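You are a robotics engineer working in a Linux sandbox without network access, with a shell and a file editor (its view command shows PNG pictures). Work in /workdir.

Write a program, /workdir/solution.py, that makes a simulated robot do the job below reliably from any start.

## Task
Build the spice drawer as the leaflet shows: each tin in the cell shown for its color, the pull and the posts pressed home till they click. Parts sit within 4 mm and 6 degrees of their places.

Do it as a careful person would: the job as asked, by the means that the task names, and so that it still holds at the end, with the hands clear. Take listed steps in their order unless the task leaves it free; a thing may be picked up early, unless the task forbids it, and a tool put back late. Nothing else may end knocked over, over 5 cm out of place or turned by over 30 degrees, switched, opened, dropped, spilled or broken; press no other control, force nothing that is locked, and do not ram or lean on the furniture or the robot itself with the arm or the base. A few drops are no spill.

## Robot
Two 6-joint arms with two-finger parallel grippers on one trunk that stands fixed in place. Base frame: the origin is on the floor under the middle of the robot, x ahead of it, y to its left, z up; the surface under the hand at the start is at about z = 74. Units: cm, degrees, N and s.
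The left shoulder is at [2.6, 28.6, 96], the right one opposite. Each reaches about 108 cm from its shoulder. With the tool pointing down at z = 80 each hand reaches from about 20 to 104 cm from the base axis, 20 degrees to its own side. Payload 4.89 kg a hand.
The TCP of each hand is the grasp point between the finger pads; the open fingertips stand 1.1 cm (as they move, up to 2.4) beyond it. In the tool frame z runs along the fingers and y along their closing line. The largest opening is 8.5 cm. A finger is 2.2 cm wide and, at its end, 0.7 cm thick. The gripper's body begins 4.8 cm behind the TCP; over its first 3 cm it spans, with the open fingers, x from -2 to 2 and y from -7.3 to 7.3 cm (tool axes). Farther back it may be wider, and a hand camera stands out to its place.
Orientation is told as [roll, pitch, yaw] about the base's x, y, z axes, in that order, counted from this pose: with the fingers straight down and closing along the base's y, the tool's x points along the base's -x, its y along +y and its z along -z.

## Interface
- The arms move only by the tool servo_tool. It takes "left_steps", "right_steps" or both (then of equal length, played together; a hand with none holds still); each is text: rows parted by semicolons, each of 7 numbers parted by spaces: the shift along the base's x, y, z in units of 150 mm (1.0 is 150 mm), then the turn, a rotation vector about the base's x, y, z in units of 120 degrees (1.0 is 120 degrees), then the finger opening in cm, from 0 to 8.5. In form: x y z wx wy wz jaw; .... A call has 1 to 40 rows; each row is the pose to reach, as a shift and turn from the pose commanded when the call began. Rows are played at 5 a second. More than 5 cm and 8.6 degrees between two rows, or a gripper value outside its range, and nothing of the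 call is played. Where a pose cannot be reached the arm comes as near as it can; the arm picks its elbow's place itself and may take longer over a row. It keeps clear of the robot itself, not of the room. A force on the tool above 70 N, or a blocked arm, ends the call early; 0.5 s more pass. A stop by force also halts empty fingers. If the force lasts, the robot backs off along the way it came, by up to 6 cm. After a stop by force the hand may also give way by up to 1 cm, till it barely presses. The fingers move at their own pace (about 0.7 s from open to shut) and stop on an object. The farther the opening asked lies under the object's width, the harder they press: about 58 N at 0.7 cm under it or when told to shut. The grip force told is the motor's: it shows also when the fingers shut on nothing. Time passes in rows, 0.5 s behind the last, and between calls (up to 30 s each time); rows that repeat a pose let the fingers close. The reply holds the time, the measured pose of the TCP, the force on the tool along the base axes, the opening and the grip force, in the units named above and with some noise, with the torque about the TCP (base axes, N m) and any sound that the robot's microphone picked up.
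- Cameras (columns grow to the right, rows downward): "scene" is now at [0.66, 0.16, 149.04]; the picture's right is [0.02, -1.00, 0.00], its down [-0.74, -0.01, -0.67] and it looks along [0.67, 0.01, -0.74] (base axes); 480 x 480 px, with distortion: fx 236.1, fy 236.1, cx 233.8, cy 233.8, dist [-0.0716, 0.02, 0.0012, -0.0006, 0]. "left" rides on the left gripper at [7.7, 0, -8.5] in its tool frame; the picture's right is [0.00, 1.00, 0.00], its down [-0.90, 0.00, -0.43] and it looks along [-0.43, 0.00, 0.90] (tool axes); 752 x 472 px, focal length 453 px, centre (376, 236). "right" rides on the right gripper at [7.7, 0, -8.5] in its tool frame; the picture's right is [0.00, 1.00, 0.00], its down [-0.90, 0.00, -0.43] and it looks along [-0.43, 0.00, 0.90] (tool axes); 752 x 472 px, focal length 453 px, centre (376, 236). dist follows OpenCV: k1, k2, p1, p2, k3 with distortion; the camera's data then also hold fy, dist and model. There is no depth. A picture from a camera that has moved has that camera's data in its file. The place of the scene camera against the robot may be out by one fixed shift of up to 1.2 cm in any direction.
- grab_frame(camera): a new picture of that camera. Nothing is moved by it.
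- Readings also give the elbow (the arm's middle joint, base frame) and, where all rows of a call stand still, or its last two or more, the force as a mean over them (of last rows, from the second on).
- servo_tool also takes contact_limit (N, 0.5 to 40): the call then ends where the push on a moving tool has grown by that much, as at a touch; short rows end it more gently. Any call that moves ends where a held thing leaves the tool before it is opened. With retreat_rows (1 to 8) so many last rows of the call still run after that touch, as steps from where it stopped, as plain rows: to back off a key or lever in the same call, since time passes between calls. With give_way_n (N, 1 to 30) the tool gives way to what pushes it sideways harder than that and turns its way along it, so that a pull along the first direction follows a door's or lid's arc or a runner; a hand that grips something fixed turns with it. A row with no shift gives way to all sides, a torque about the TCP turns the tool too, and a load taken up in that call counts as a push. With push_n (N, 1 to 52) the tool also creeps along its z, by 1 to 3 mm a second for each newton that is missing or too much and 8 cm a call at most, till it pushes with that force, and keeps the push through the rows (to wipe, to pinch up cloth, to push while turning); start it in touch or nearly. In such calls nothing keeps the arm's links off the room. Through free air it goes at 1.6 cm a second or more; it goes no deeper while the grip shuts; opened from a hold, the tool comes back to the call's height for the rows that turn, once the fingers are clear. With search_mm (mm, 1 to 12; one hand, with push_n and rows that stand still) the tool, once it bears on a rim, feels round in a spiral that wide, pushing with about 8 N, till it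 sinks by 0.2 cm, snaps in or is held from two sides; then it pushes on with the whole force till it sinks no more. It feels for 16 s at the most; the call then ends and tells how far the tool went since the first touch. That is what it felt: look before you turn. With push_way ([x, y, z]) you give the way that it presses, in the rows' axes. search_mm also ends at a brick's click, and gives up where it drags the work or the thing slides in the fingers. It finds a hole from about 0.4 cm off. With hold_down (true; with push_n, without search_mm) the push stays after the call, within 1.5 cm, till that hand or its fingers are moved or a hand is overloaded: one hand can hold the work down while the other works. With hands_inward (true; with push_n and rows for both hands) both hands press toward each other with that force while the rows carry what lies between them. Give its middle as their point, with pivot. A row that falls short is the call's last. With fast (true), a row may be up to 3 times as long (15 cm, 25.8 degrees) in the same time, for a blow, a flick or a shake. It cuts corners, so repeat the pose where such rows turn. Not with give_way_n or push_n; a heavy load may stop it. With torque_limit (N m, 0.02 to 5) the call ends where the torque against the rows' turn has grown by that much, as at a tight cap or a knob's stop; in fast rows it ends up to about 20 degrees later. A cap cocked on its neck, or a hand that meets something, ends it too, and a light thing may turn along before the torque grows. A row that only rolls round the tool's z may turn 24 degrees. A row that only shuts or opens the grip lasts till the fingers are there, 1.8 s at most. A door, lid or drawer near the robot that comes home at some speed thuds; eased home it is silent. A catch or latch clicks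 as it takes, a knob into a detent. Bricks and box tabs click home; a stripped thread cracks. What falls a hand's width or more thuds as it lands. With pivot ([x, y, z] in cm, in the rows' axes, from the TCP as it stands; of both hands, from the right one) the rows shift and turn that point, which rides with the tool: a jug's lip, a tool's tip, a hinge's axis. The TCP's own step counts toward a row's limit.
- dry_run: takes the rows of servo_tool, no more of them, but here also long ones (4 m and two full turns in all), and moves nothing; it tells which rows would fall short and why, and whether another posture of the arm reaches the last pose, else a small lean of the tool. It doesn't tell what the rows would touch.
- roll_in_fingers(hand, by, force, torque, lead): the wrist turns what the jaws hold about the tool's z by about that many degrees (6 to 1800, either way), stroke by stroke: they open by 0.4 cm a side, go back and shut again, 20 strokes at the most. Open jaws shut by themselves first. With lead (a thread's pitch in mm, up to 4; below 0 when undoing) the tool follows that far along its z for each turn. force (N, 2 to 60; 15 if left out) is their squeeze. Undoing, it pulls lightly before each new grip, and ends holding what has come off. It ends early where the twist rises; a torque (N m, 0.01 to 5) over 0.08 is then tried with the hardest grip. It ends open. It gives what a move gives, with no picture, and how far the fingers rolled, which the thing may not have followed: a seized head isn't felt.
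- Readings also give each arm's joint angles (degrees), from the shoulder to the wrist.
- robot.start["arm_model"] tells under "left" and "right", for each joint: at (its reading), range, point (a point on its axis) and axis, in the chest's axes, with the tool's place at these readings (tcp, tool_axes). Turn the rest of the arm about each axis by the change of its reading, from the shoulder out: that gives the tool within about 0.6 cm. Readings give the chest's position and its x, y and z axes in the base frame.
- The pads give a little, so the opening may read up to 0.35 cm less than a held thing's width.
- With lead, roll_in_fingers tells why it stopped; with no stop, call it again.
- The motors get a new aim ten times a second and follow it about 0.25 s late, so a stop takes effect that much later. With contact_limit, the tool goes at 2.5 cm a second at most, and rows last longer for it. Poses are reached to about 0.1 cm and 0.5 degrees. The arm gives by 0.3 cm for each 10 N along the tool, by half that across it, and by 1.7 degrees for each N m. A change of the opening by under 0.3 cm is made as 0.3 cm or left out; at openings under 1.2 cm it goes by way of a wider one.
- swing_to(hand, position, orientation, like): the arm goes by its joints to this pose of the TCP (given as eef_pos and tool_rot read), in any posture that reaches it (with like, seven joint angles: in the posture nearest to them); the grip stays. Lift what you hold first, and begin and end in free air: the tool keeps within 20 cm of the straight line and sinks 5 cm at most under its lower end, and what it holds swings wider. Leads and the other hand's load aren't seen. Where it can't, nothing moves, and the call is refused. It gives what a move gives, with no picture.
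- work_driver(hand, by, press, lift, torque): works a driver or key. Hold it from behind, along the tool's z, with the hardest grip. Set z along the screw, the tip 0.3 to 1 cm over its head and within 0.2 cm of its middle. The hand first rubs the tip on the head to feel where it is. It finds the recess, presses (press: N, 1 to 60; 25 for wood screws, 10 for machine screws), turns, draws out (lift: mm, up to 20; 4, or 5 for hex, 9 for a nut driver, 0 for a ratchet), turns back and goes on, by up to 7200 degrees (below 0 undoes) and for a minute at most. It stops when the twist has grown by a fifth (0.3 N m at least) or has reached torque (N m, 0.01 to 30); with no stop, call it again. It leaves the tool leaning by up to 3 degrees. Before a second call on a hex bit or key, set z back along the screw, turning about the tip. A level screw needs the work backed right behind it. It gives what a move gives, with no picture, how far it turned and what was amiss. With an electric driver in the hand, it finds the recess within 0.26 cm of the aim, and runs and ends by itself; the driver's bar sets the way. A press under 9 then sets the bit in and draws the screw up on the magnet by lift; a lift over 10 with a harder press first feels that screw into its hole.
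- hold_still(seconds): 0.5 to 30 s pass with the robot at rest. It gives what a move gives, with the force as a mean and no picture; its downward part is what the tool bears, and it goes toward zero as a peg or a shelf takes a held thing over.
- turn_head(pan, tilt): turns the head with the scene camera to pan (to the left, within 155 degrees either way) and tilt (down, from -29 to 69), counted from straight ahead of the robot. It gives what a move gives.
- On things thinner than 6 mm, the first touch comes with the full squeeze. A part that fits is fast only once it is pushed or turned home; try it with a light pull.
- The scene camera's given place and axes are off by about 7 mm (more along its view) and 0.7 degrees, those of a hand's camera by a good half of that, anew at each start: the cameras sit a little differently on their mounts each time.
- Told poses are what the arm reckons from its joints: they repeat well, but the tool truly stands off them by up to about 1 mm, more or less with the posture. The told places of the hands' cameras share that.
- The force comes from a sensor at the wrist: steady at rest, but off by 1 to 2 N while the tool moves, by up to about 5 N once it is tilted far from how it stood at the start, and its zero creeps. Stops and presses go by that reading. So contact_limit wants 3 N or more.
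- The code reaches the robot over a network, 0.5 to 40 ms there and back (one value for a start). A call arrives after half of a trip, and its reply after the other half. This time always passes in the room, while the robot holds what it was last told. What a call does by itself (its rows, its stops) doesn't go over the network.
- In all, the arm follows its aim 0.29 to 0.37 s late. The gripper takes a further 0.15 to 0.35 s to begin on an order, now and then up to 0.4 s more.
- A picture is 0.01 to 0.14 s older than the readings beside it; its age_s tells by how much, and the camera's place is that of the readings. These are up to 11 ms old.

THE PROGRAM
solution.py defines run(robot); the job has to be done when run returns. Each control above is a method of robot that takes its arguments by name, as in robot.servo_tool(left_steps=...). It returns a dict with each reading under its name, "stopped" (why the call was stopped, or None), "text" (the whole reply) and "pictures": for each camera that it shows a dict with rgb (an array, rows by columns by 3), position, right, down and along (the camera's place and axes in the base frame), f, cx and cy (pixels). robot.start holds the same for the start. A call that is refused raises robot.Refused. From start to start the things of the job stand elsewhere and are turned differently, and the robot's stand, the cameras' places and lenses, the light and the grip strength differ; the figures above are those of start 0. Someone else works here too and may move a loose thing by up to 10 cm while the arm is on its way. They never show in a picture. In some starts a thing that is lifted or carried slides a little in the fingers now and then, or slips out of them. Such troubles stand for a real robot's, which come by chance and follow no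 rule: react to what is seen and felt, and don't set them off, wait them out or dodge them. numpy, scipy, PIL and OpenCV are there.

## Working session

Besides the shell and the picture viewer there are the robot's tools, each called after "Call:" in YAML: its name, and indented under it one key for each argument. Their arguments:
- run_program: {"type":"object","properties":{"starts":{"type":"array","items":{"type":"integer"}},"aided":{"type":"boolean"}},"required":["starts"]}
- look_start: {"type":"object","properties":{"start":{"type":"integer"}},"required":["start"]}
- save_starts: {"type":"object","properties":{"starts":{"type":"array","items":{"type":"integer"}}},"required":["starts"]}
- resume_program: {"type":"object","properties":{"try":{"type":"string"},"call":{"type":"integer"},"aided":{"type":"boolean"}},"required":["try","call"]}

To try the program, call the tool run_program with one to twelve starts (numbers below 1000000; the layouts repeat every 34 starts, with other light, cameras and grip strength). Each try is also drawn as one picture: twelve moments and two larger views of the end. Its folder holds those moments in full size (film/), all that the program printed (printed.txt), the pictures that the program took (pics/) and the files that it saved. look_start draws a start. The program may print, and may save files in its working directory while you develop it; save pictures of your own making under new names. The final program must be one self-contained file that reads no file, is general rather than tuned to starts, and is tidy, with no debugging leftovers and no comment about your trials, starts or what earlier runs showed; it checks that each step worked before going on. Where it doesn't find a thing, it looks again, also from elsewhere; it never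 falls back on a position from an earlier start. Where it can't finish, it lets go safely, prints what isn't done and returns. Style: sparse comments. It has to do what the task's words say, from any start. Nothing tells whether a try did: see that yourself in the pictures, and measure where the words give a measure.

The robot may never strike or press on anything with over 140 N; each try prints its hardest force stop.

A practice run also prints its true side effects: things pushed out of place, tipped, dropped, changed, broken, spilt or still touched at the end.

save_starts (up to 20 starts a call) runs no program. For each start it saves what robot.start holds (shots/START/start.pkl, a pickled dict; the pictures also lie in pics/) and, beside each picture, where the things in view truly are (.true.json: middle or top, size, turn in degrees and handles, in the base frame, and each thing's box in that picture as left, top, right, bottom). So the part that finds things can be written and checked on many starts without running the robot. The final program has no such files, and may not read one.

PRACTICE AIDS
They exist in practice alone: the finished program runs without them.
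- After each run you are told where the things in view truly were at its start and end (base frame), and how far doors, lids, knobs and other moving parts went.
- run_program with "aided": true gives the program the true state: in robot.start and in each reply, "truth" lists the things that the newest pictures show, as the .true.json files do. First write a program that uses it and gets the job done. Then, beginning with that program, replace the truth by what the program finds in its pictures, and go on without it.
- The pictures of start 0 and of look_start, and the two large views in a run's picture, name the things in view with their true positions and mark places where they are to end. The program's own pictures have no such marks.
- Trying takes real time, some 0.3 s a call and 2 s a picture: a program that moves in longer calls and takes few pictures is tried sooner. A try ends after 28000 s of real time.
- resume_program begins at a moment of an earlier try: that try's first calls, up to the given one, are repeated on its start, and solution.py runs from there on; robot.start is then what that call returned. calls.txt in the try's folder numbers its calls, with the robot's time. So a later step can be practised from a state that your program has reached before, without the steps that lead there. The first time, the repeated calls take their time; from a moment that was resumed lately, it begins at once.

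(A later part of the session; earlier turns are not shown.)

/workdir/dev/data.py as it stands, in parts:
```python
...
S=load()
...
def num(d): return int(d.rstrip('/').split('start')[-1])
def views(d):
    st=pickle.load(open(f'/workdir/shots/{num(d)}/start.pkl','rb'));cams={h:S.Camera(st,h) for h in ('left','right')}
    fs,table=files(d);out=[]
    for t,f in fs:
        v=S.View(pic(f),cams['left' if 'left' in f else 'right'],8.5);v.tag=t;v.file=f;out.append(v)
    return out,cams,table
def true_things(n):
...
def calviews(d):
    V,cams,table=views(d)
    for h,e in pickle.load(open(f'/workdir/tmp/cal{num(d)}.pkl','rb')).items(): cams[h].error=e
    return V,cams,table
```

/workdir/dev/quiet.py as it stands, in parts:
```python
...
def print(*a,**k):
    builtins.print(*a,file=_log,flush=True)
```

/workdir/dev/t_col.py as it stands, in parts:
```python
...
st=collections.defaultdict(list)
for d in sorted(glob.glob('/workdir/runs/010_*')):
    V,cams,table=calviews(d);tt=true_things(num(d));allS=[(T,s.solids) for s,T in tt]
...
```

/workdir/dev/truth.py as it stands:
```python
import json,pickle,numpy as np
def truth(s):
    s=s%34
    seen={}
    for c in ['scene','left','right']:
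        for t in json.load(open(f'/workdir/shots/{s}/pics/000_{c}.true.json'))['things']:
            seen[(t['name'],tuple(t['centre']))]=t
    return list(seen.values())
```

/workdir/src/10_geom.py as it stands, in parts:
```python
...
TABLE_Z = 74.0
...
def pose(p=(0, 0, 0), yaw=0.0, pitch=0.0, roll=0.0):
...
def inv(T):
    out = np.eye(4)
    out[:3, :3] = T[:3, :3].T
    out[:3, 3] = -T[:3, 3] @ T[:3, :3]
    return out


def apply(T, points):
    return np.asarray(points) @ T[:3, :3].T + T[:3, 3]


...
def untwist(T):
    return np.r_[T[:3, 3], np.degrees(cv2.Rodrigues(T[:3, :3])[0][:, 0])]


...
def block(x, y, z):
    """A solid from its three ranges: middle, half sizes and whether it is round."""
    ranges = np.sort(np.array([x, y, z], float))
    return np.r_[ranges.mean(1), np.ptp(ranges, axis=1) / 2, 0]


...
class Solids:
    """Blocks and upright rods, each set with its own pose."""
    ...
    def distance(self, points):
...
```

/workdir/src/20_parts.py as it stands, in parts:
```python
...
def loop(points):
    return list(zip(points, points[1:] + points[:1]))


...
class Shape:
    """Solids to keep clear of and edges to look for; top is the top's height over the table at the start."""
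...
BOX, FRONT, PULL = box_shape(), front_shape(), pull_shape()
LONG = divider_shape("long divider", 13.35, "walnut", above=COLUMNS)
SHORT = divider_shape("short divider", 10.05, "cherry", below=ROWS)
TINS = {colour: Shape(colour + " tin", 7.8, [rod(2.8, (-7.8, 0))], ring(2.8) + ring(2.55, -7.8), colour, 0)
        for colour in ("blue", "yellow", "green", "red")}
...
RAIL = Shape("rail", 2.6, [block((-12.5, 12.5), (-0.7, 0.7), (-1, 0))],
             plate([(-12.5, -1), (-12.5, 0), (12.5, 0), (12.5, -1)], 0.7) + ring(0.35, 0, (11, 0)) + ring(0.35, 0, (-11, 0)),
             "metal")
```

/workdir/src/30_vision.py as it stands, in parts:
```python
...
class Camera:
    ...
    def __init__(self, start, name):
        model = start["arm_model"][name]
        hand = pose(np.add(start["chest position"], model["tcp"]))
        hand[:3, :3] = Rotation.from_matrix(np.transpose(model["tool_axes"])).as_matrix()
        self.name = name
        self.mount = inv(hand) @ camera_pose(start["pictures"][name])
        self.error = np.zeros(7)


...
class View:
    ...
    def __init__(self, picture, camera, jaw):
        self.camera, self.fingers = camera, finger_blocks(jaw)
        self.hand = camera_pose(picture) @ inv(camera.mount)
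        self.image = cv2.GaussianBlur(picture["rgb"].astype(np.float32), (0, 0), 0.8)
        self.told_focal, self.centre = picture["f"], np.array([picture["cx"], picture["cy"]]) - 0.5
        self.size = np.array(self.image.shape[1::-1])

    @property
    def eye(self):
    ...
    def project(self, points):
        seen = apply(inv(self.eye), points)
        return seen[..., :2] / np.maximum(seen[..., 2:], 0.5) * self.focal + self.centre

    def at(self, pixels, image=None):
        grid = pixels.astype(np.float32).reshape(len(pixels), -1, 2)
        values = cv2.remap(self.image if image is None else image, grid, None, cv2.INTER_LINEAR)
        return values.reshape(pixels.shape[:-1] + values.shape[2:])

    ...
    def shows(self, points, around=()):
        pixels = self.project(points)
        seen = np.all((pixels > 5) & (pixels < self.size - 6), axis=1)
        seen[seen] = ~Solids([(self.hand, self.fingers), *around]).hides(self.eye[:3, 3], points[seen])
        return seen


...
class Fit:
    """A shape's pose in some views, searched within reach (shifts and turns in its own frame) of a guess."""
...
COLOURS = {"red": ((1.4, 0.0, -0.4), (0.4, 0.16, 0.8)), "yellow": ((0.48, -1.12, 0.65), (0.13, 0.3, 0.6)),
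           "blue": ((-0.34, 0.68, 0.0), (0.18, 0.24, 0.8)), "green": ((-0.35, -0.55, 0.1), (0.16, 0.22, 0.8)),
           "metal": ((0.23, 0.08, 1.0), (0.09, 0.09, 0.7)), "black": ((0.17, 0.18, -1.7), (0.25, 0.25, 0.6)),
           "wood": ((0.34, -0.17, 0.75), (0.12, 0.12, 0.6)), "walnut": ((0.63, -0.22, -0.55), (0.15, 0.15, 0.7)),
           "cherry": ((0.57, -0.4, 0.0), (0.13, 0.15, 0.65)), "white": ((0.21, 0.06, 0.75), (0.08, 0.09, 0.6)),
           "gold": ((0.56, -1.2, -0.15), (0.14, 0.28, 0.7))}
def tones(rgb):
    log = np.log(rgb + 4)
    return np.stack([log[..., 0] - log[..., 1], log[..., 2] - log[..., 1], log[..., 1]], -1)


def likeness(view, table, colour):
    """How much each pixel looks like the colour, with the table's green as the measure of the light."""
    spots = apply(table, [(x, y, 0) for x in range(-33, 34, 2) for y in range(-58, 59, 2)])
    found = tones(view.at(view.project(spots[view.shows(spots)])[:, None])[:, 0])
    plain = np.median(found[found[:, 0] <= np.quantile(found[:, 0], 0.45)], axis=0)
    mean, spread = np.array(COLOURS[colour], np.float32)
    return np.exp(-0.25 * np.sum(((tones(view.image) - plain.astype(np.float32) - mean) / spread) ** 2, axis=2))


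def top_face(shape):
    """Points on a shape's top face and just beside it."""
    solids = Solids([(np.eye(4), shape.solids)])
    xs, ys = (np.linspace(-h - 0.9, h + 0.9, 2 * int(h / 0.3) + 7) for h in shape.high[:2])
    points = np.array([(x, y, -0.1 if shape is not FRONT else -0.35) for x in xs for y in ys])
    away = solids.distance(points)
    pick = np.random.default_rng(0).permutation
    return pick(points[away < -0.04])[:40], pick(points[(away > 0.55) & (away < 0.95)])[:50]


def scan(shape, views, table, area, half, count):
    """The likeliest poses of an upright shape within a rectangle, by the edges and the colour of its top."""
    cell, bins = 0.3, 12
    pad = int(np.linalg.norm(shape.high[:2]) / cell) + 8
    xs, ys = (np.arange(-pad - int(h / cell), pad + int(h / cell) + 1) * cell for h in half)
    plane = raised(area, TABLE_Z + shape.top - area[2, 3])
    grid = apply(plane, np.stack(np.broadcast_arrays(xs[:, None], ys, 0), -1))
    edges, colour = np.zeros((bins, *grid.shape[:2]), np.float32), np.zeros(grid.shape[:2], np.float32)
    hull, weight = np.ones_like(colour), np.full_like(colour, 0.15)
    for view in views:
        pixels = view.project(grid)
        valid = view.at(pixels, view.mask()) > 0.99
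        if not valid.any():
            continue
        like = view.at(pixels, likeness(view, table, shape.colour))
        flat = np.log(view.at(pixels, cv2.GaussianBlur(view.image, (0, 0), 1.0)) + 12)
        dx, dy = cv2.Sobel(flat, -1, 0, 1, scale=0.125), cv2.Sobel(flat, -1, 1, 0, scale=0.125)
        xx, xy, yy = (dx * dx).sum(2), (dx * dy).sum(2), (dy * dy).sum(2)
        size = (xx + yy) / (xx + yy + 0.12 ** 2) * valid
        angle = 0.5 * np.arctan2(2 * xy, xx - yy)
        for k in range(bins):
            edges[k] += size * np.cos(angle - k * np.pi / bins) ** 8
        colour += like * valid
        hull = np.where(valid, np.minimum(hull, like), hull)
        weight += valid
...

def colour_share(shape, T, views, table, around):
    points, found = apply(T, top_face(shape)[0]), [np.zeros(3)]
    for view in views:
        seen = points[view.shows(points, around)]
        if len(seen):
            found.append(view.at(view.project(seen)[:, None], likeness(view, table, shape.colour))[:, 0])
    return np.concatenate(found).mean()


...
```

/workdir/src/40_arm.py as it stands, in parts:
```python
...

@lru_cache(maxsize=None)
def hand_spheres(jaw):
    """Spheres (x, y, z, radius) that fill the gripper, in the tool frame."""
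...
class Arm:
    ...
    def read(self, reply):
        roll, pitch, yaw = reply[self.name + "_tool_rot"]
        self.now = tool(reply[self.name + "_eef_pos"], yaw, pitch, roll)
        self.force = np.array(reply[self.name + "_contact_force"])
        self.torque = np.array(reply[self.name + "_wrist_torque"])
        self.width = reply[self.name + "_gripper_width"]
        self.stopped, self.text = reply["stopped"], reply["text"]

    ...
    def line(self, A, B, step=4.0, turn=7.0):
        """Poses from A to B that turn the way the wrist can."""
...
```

View /workdir/tmp/v.png

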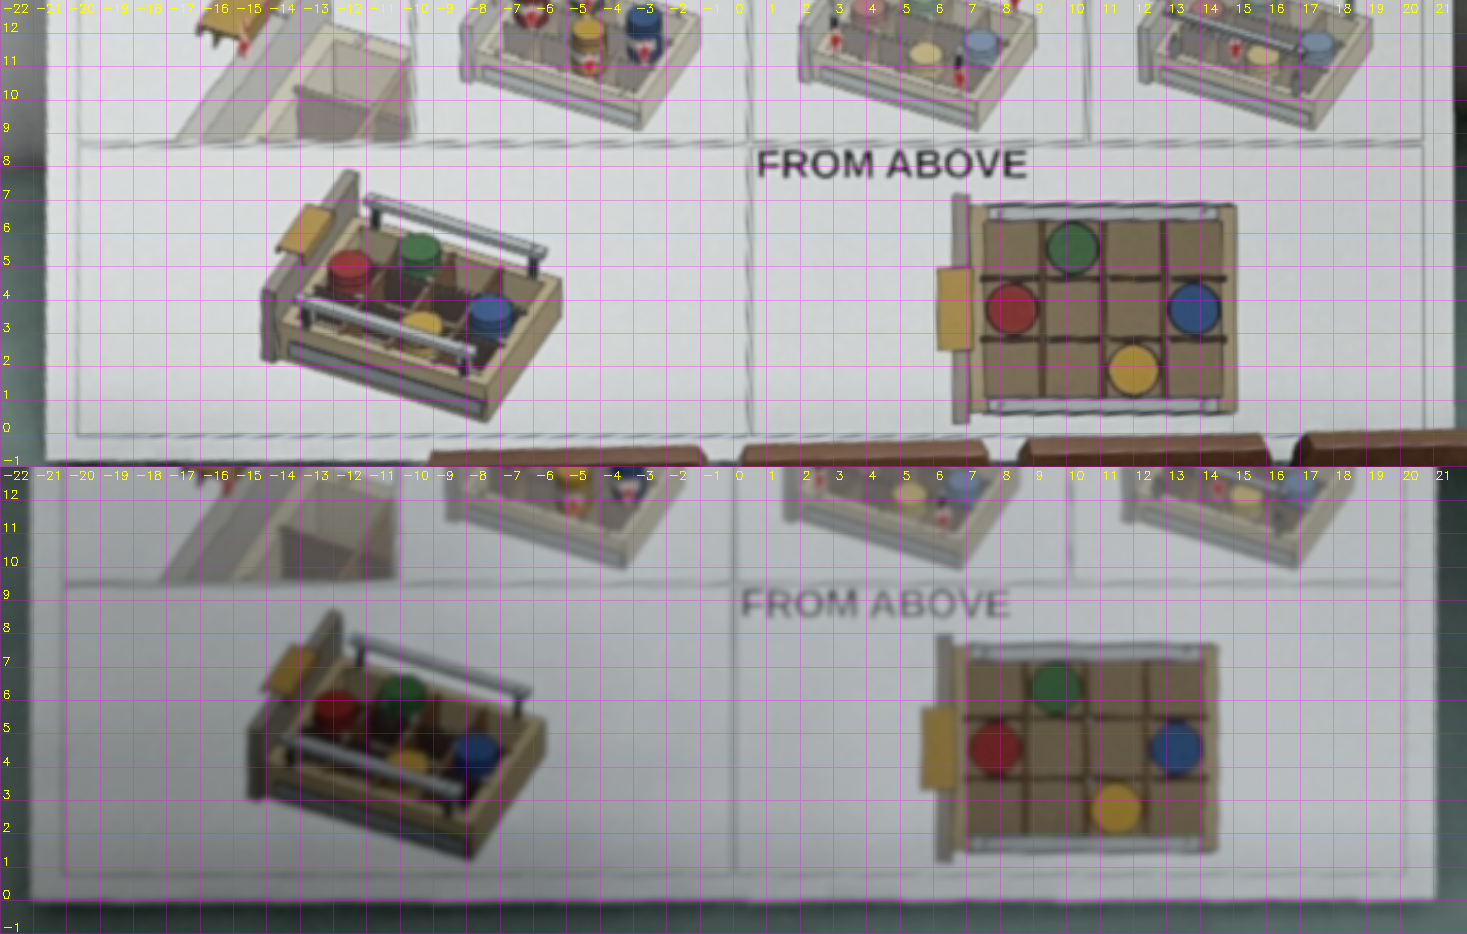

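```bash
cd /workdir; cat >> src/20_parts.py <<'EOF'

# The rests that the parts stand in, in the frame of each part.
RESTS = {LONG: [block((-9.8, 9.8), (-2.2, 2.2), (-6, -3.6))], SHORT: [block((-7.5, 7.5), (-2.2, 2.2), (-6, -3.6))],
         FRONT: [block((-10, 10), (-3, 3), (-12.6, -10))],
         RAIL: [block((-7.8, 7.8), (-2.1, 2.1), (-2.6, -2))] + [block((6.2 * s, 7.8 * s), (-2.1, 2.1), (-2.6, -0.6)) for s in (1, -1)]}


def on_sheet(u, v):
    """A point of the leaflet, which leans back by 30 degrees, from the middle of its lower edge."""
    return v * 0.5, -u, v * 0.866


def sheet_shape(*outlines):
    edges = [edge for points in outlines for edge in loop([on_sheet(*p) for p in points])]
    return Shape("leaflet", 0.5, [block((5, 6), (0, 1), (0, 1))], edges, "white")


PLAN_OUTLINE = [(14.5, 1.45), (14.5, 7.7), (6.5, 7.7), (6.5, 8.0), (6.05, 8.0), (6.05, 5.8), (5.6, 5.8), (5.6, 3.35),
                (6.05, 3.35), (6.05, 1.15), (6.5, 1.15), (6.5, 1.45)]
PLAN, LEAFLET = sheet_shape(PLAN_OUTLINE), sheet_shape(PLAN_OUTLINE, [(-21.07, 0), (21.07, 0), (21.07, 29.7), (-21.07, 29.7)])
CELLS = [(x, y) for x in (-9.9, -3.3, 3.3, 9.9) for y in (-6.6, 0.0, 6.6)]
EOF
python3 - <<'EOF'
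p='/workdir/src/30_vision.py';s=open(p).read()
old=s[s.index("def likeness("):s.index("def top_face(")]
s=s.replace(old,'''def table_tone(view, table):
    spots = apply(table, [(x, y, 0) for x in range(-33, 34, 2) for y in range(-58, 59, 2)])
    found = tones(view.at(view.project(spots[view.shows(spots)])[:, None])[:, 0])
    return np.median(found[found[:, 0] <= np.quantile(found[:, 0], 0.45)], axis=0)


def likeness(view, colour, rgb):
    """How much these pixels of a view look like the colour, with the table's green as the measure of the light."""
    mean, spread = np.array(COLOURS[colour], np.float32)
    return np.exp(-0.25 * np.sum(((tones(rgb) - view.tone - mean) / spread) ** 2, axis=-1))


''')
s=s.replace("def scan(shape, views, table, area, half, count):","def scan(shape, views, area, half, count):")
s=s.replace("        like = view.at(pixels, likeness(view, table, shape.colour))\n        flat = np.log(view.at(pixels, cv2.GaussianBlur(view.image, (0, 0), 1.0)) + 12)\n","        flat = view.at(pixels, cv2.GaussianBlur(view.image, (0, 0), 1.0))\n        like, flat = likeness(view, shape.colour, flat), np.log(flat + 12)\n")
s=s.replace("def colour_share(shape, T, views, table, around):","def colour_share(shape, T, views, around):")
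s=s.replace("found.append(view.at(view.project(seen)[:, None], likeness(view, table, shape.colour))[:, 0])","found.append(likeness(view, shape.colour, view.at(view.project(seen)[:, None])[:, 0]))")
s=s.replace("def top_face(shape):","@lru_cache(maxsize=None)\ndef top_face(shape):")
s=s.replace("        self.size = np.array(self.image.shape[1::-1])\n","        self.size = np.array(self.image.shape[1::-1])\n        self.tone = camera.tone\n")
s=s.replace("        self.error = np.zeros(7)\n","        self.error, self.tone = np.zeros(7), None\n")
s+='''

def find(shape, count, views, area, half, others):
    """Up to count poses of a shape that lie apart from the other things and from each other."""
    around, found = [(t.pose, t.shape.solids) for t in others], []
    for guess, score in scan(shape, views, area, half, 2 * count + 4):
        fit = Fit(shape, guess, views, (0.8, 0.8, 0, 0, 0, 3 * bool(shape.period)), around)
        colour = colour_share(shape, fit.pose, views, around)
        if fit.quality > 0.22 and colour > 0.12 and fit.quality + colour > 0.7:
            found.append((score + 1.5 * fit.quality + colour, fit.pose))
    poses = []
    for _, T in sorted(found, key=lambda f: -f[0]):
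        footing = apply(T, top_face(shape)[0] * (1, 1, 0)) * (1, 1, 0) + (0, 0, TABLE_Z + 1.2)
        taken = around + [(P, [block((-x, x), (-y - 1, y + 1), (-shape.top, 0))]) for P in poses for x, y, _ in [shape.high]]
        if len(poses) < count and Solids(taken).distance(footing).min() > 0.2:
            poses.append(T)
    return poses


def find_leaflet(views, table, around):
    guesses = [table @ pose((x, y, LEAFLET.top), yaw) for x in (12, 16) for y in range(-15, 16, 6) for yaw in (-5, 5)]
    fits = [Fit(LEAFLET, T, views, (2.5, 3.5, 0.2, 0, 0, 5), around) for T in guesses]
    best = max(fits, key=lambda f: f.quality * min(f.seen, 100))
    return best.pose if best.quality > 0.45 else None


def read_plan(view, leaflet):
    """The cell of each tin in the leaflet's view from above, or None if that isn't plain."""
    fit = Fit(PLAN, leaflet, [view], (0.6, 0.6, 0.2, 0, 0, 0))
    spots = np.array([[on_sheet(10.52 + 0.274 * (x + u), 4.58 + 0.274 * (y + v)) for u in (-1, 0, 1) for v in (-1, 0, 1)]
                      for x, y in CELLS])
    spots = apply(fit.pose, spots)
    if fit.quality < 0.4 or not view.shows(spots[:, 4]).all():
        return None
    found = tones(view.at(view.project(spots)).mean(1))
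    red, blue, light = (found - np.median(found, axis=0)).T
    signs = {"red": red - np.abs(blue) / 2, "green": -red - np.maximum(blue, 0), "blue": blue,
             "yellow": light / 2 - blue - np.abs(red) / 2}
    plan = {colour: CELLS[np.argmax(sign)] for colour, sign in signs.items() if np.ptp(np.sort(sign)[-2:]) > 0.12}
    return plan if len(set(plan.values())) == 4 else None
'''
open(p,'w').write(s)
EOF
cd dev; python3 - <<'EOF'
s=open('data.py').read()
s=s.replace("v.tag=t;v.file=f;","v.tag=t;v.file=f;v.tone=S.table_tone(v,table);")
open('data.py','w').write(s)
EOF
cat > t_scan.py <<'EOF'
from data import *
import time,types
ds=[d for d in sorted(glob.glob('/workdir/runs/010_*')) if len(sys.argv)<2 or str(num(d)) in sys.argv[1:]]
for d in ds:
    V,cams,table=calviews(d);tt=true_things(num(d));sv=[v for v in V if v.tag=='survey'];t=time.time();line=[];things=[]
    for sh in [S.BOX,S.FRONT,*S.TINS.values(),S.SHORT,S.LONG,S.POST_RACK,S.RAIL,S.PULL]:
        tr=[T for s,T in tt if s is sh]
        P=S.find(sh,len(tr),sv,table,(33,58),things);things+=[types.SimpleNamespace(shape=sh,pose=T) for T in P]
        e=[min([np.linalg.norm((T-U)[:2,3]) for T in P]+[99]) for U in tr]
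        if max(e)>.4: line.append('%s %s'%(sh.name,np.round(e,1)))
    t1=time.time();lv=[v for v in V if v.tag=='leaflet']
    L=S.find_leaflet(lv+[v for v in sv if abs(S.apply(S.inv(table),v.hand[:3,3])[1])<25],table,[(t.pose,t.shape.solids) for t in things])
    print(num(d),'%.0fs %.0fs'%(t1-t,time.time()-t1),line,None if L is None else (S.untwist(S.inv(table)@L)[[0,1,2,5]],S.read_plan(lv[0],L)))
EOF
(python3 t_scan.py 0 1 11 19 2 21 > ../tmp/a.txt 2>&1 & python3 t_scan.py 23 24 25 3 31 33 > ../tmp/b.txt 2>&1; wait; cat ../tmp/a.txt ../tmp/b.txt)
```

```text
0 20s 5s [] (array([16.33, -6.12,  0.47,  0.91]), {'red': (-9.9, 0.0), 'green': (-3.3, 6.6), 'blue': (9.9, 0.0), 'yellow': (3.3, -6.6)})
1 20s 5s [] None
11 20s 5s [] (array([11.89, -6.04,  0.53,  1.18]), {'red': (-9.9, 0.0), 'green': (-3.3, 6.6), 'blue': (9.9, 0.0), 'yellow': (3.3, -6.6)})
19 20s 5s [] (array([9.84, 1.26, 0.35, 3.26]), {'red': (-9.9, 0.0), 'green': (-3.3, 6.6), 'blue': (9.9, 0.0), 'yellow': (3.3, -6.6)})
2 20s 4s [] (array([13.29,  5.7 ,  0.45, -2.56]), {'red': (-9.9, 0.0), 'green': (-3.3, 6.6), 'blue': (9.9, 0.0), 'yellow': (3.3, -6.6)})
21 22s 3s [] (array([11.34, -8.03,  0.53, -2.77]), {'red': (-9.9, 0.0), 'green': (-3.3, 6.6), 'blue': (9.9, 0.0), 'yellow': (3.3, -6.6)})
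23 20s 6s [] (array([11.76, -1.43,  0.5 ,  2.57]), {'red': (-9.9, 0.0), 'green': (-3.3, 6.6), 'blue': (9.9, 0.0), 'yellow': (3.3, -6.6)})
24 21s 5s [] (array([13.35, -3.25,  0.49, -2.68]), {'red': (-9.9, 0.0), 'green': (-3.3, 6.6), 'blue': (9.9, 0.0), 'yellow': (3.3, -6.6)})
25 20s 4s [] (array([14.76,  9.94,  0.44,  1.44]), {'red': (-9.9, 0.0), 'green': (-3.3, 6.6), 'blue': (9.9, 0.0), 'yellow': (3.3, -6.6)})
3 20s 5s [] (array([12.76, -1.48,  0.44, -6.13]), {'red': (-9.9, 0.0), 'green': (-3.3, 6.6), 'blue': (9.9, 0.0), 'yellow': (3.3, -6.6)})
31 18s 4s [] (array([14.2 , -0.1 ,  0.54, -5.68]), {'red': (-9.9, 0.0), 'green': (-3.3, 6.6), 'blue': (9.9, 0.0), 'yellow': (3.3, -6.6)})
33 21s 4s [] (array([13.72, -9.78,  0.52, -3.17]), {'red': (-9.9, 0.0), 'green': (-3.3, 6.6), 'blue': (9.9, 0.0), 'yellow': (3.3, -6.6)})
```

```bash
cd /workdir/dev; cat > t_l2.py <<'EOF'
from data import *
for n in (1,0,24):
    V,cams,table=calviews(f'/workdir/runs/010_start{n}');lv=[v for v in V if v.tag=='leaflet'];vs=lv+[v for v in V if v.tag=='survey' and abs(S.apply(S.inv(table),v.hand[:3,3])[1])<25]
    tt=true_things(n);ar=[(T,s.solids) for s,T in tt]
    F=[S.Fit(S.LEAFLET,table@S.pose((x,y,.5),w),vs,(2.5,3.5,.2,0,0,5),ar) for x in (8,12,16) for y in range(-15,16,6) for w in(-5,5)]
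    for f in sorted(F,key=lambda f:-f.quality)[:4]: print(n,S.untwist(S.inv(table)@f.pose),round(f.quality,2),f.seen,round(S.Fit(S.PLAN,f.pose,lv,(.6,.6,.2,0,0,0)).quality,2))
EOF
python3 t_l2.py
```

```text
1 [ 7.27 -2.63  0.46  0.   -0.   -0.9 ] 0.72 455 0.9
1 [ 7.28 -2.63  0.46  0.    0.   -0.9 ] 0.72 455 0.9
1 [ 7.16 -9.18  0.49  0.    0.   -0.9 ] 0.47 404 0.5
1 [ 7.19 -9.15  0.44  0.    0.   -0.91] 0.46 404 0.5
0 [16.33 -6.12  0.47  0.    0.    0.91] 0.77 318 0.9
0 [16.33 -6.12  0.47  0.    0.    0.91] 0.77 318 0.9
0 [16.33 -6.12  0.47  0.    0.    0.91] 0.77 318 0.9
0 [ 16.43 -12.64   0.48  -0.    -0.     0.84] 0.52 274 0.47
24 [13.35 -3.25  0.49 -0.    0.   -2.68] 0.7 352 0.9
24 [13.35 -3.25  0.49 -0.    0.   -2.68] 0.7 352 0.9
24 [13.15 -3.26  0.54  0.   -0.   -2.17] 0.53 354 0.9
24 [13.   -9.77  0.56 -0.    0.   -2.71] 0.4 299 0.47
```

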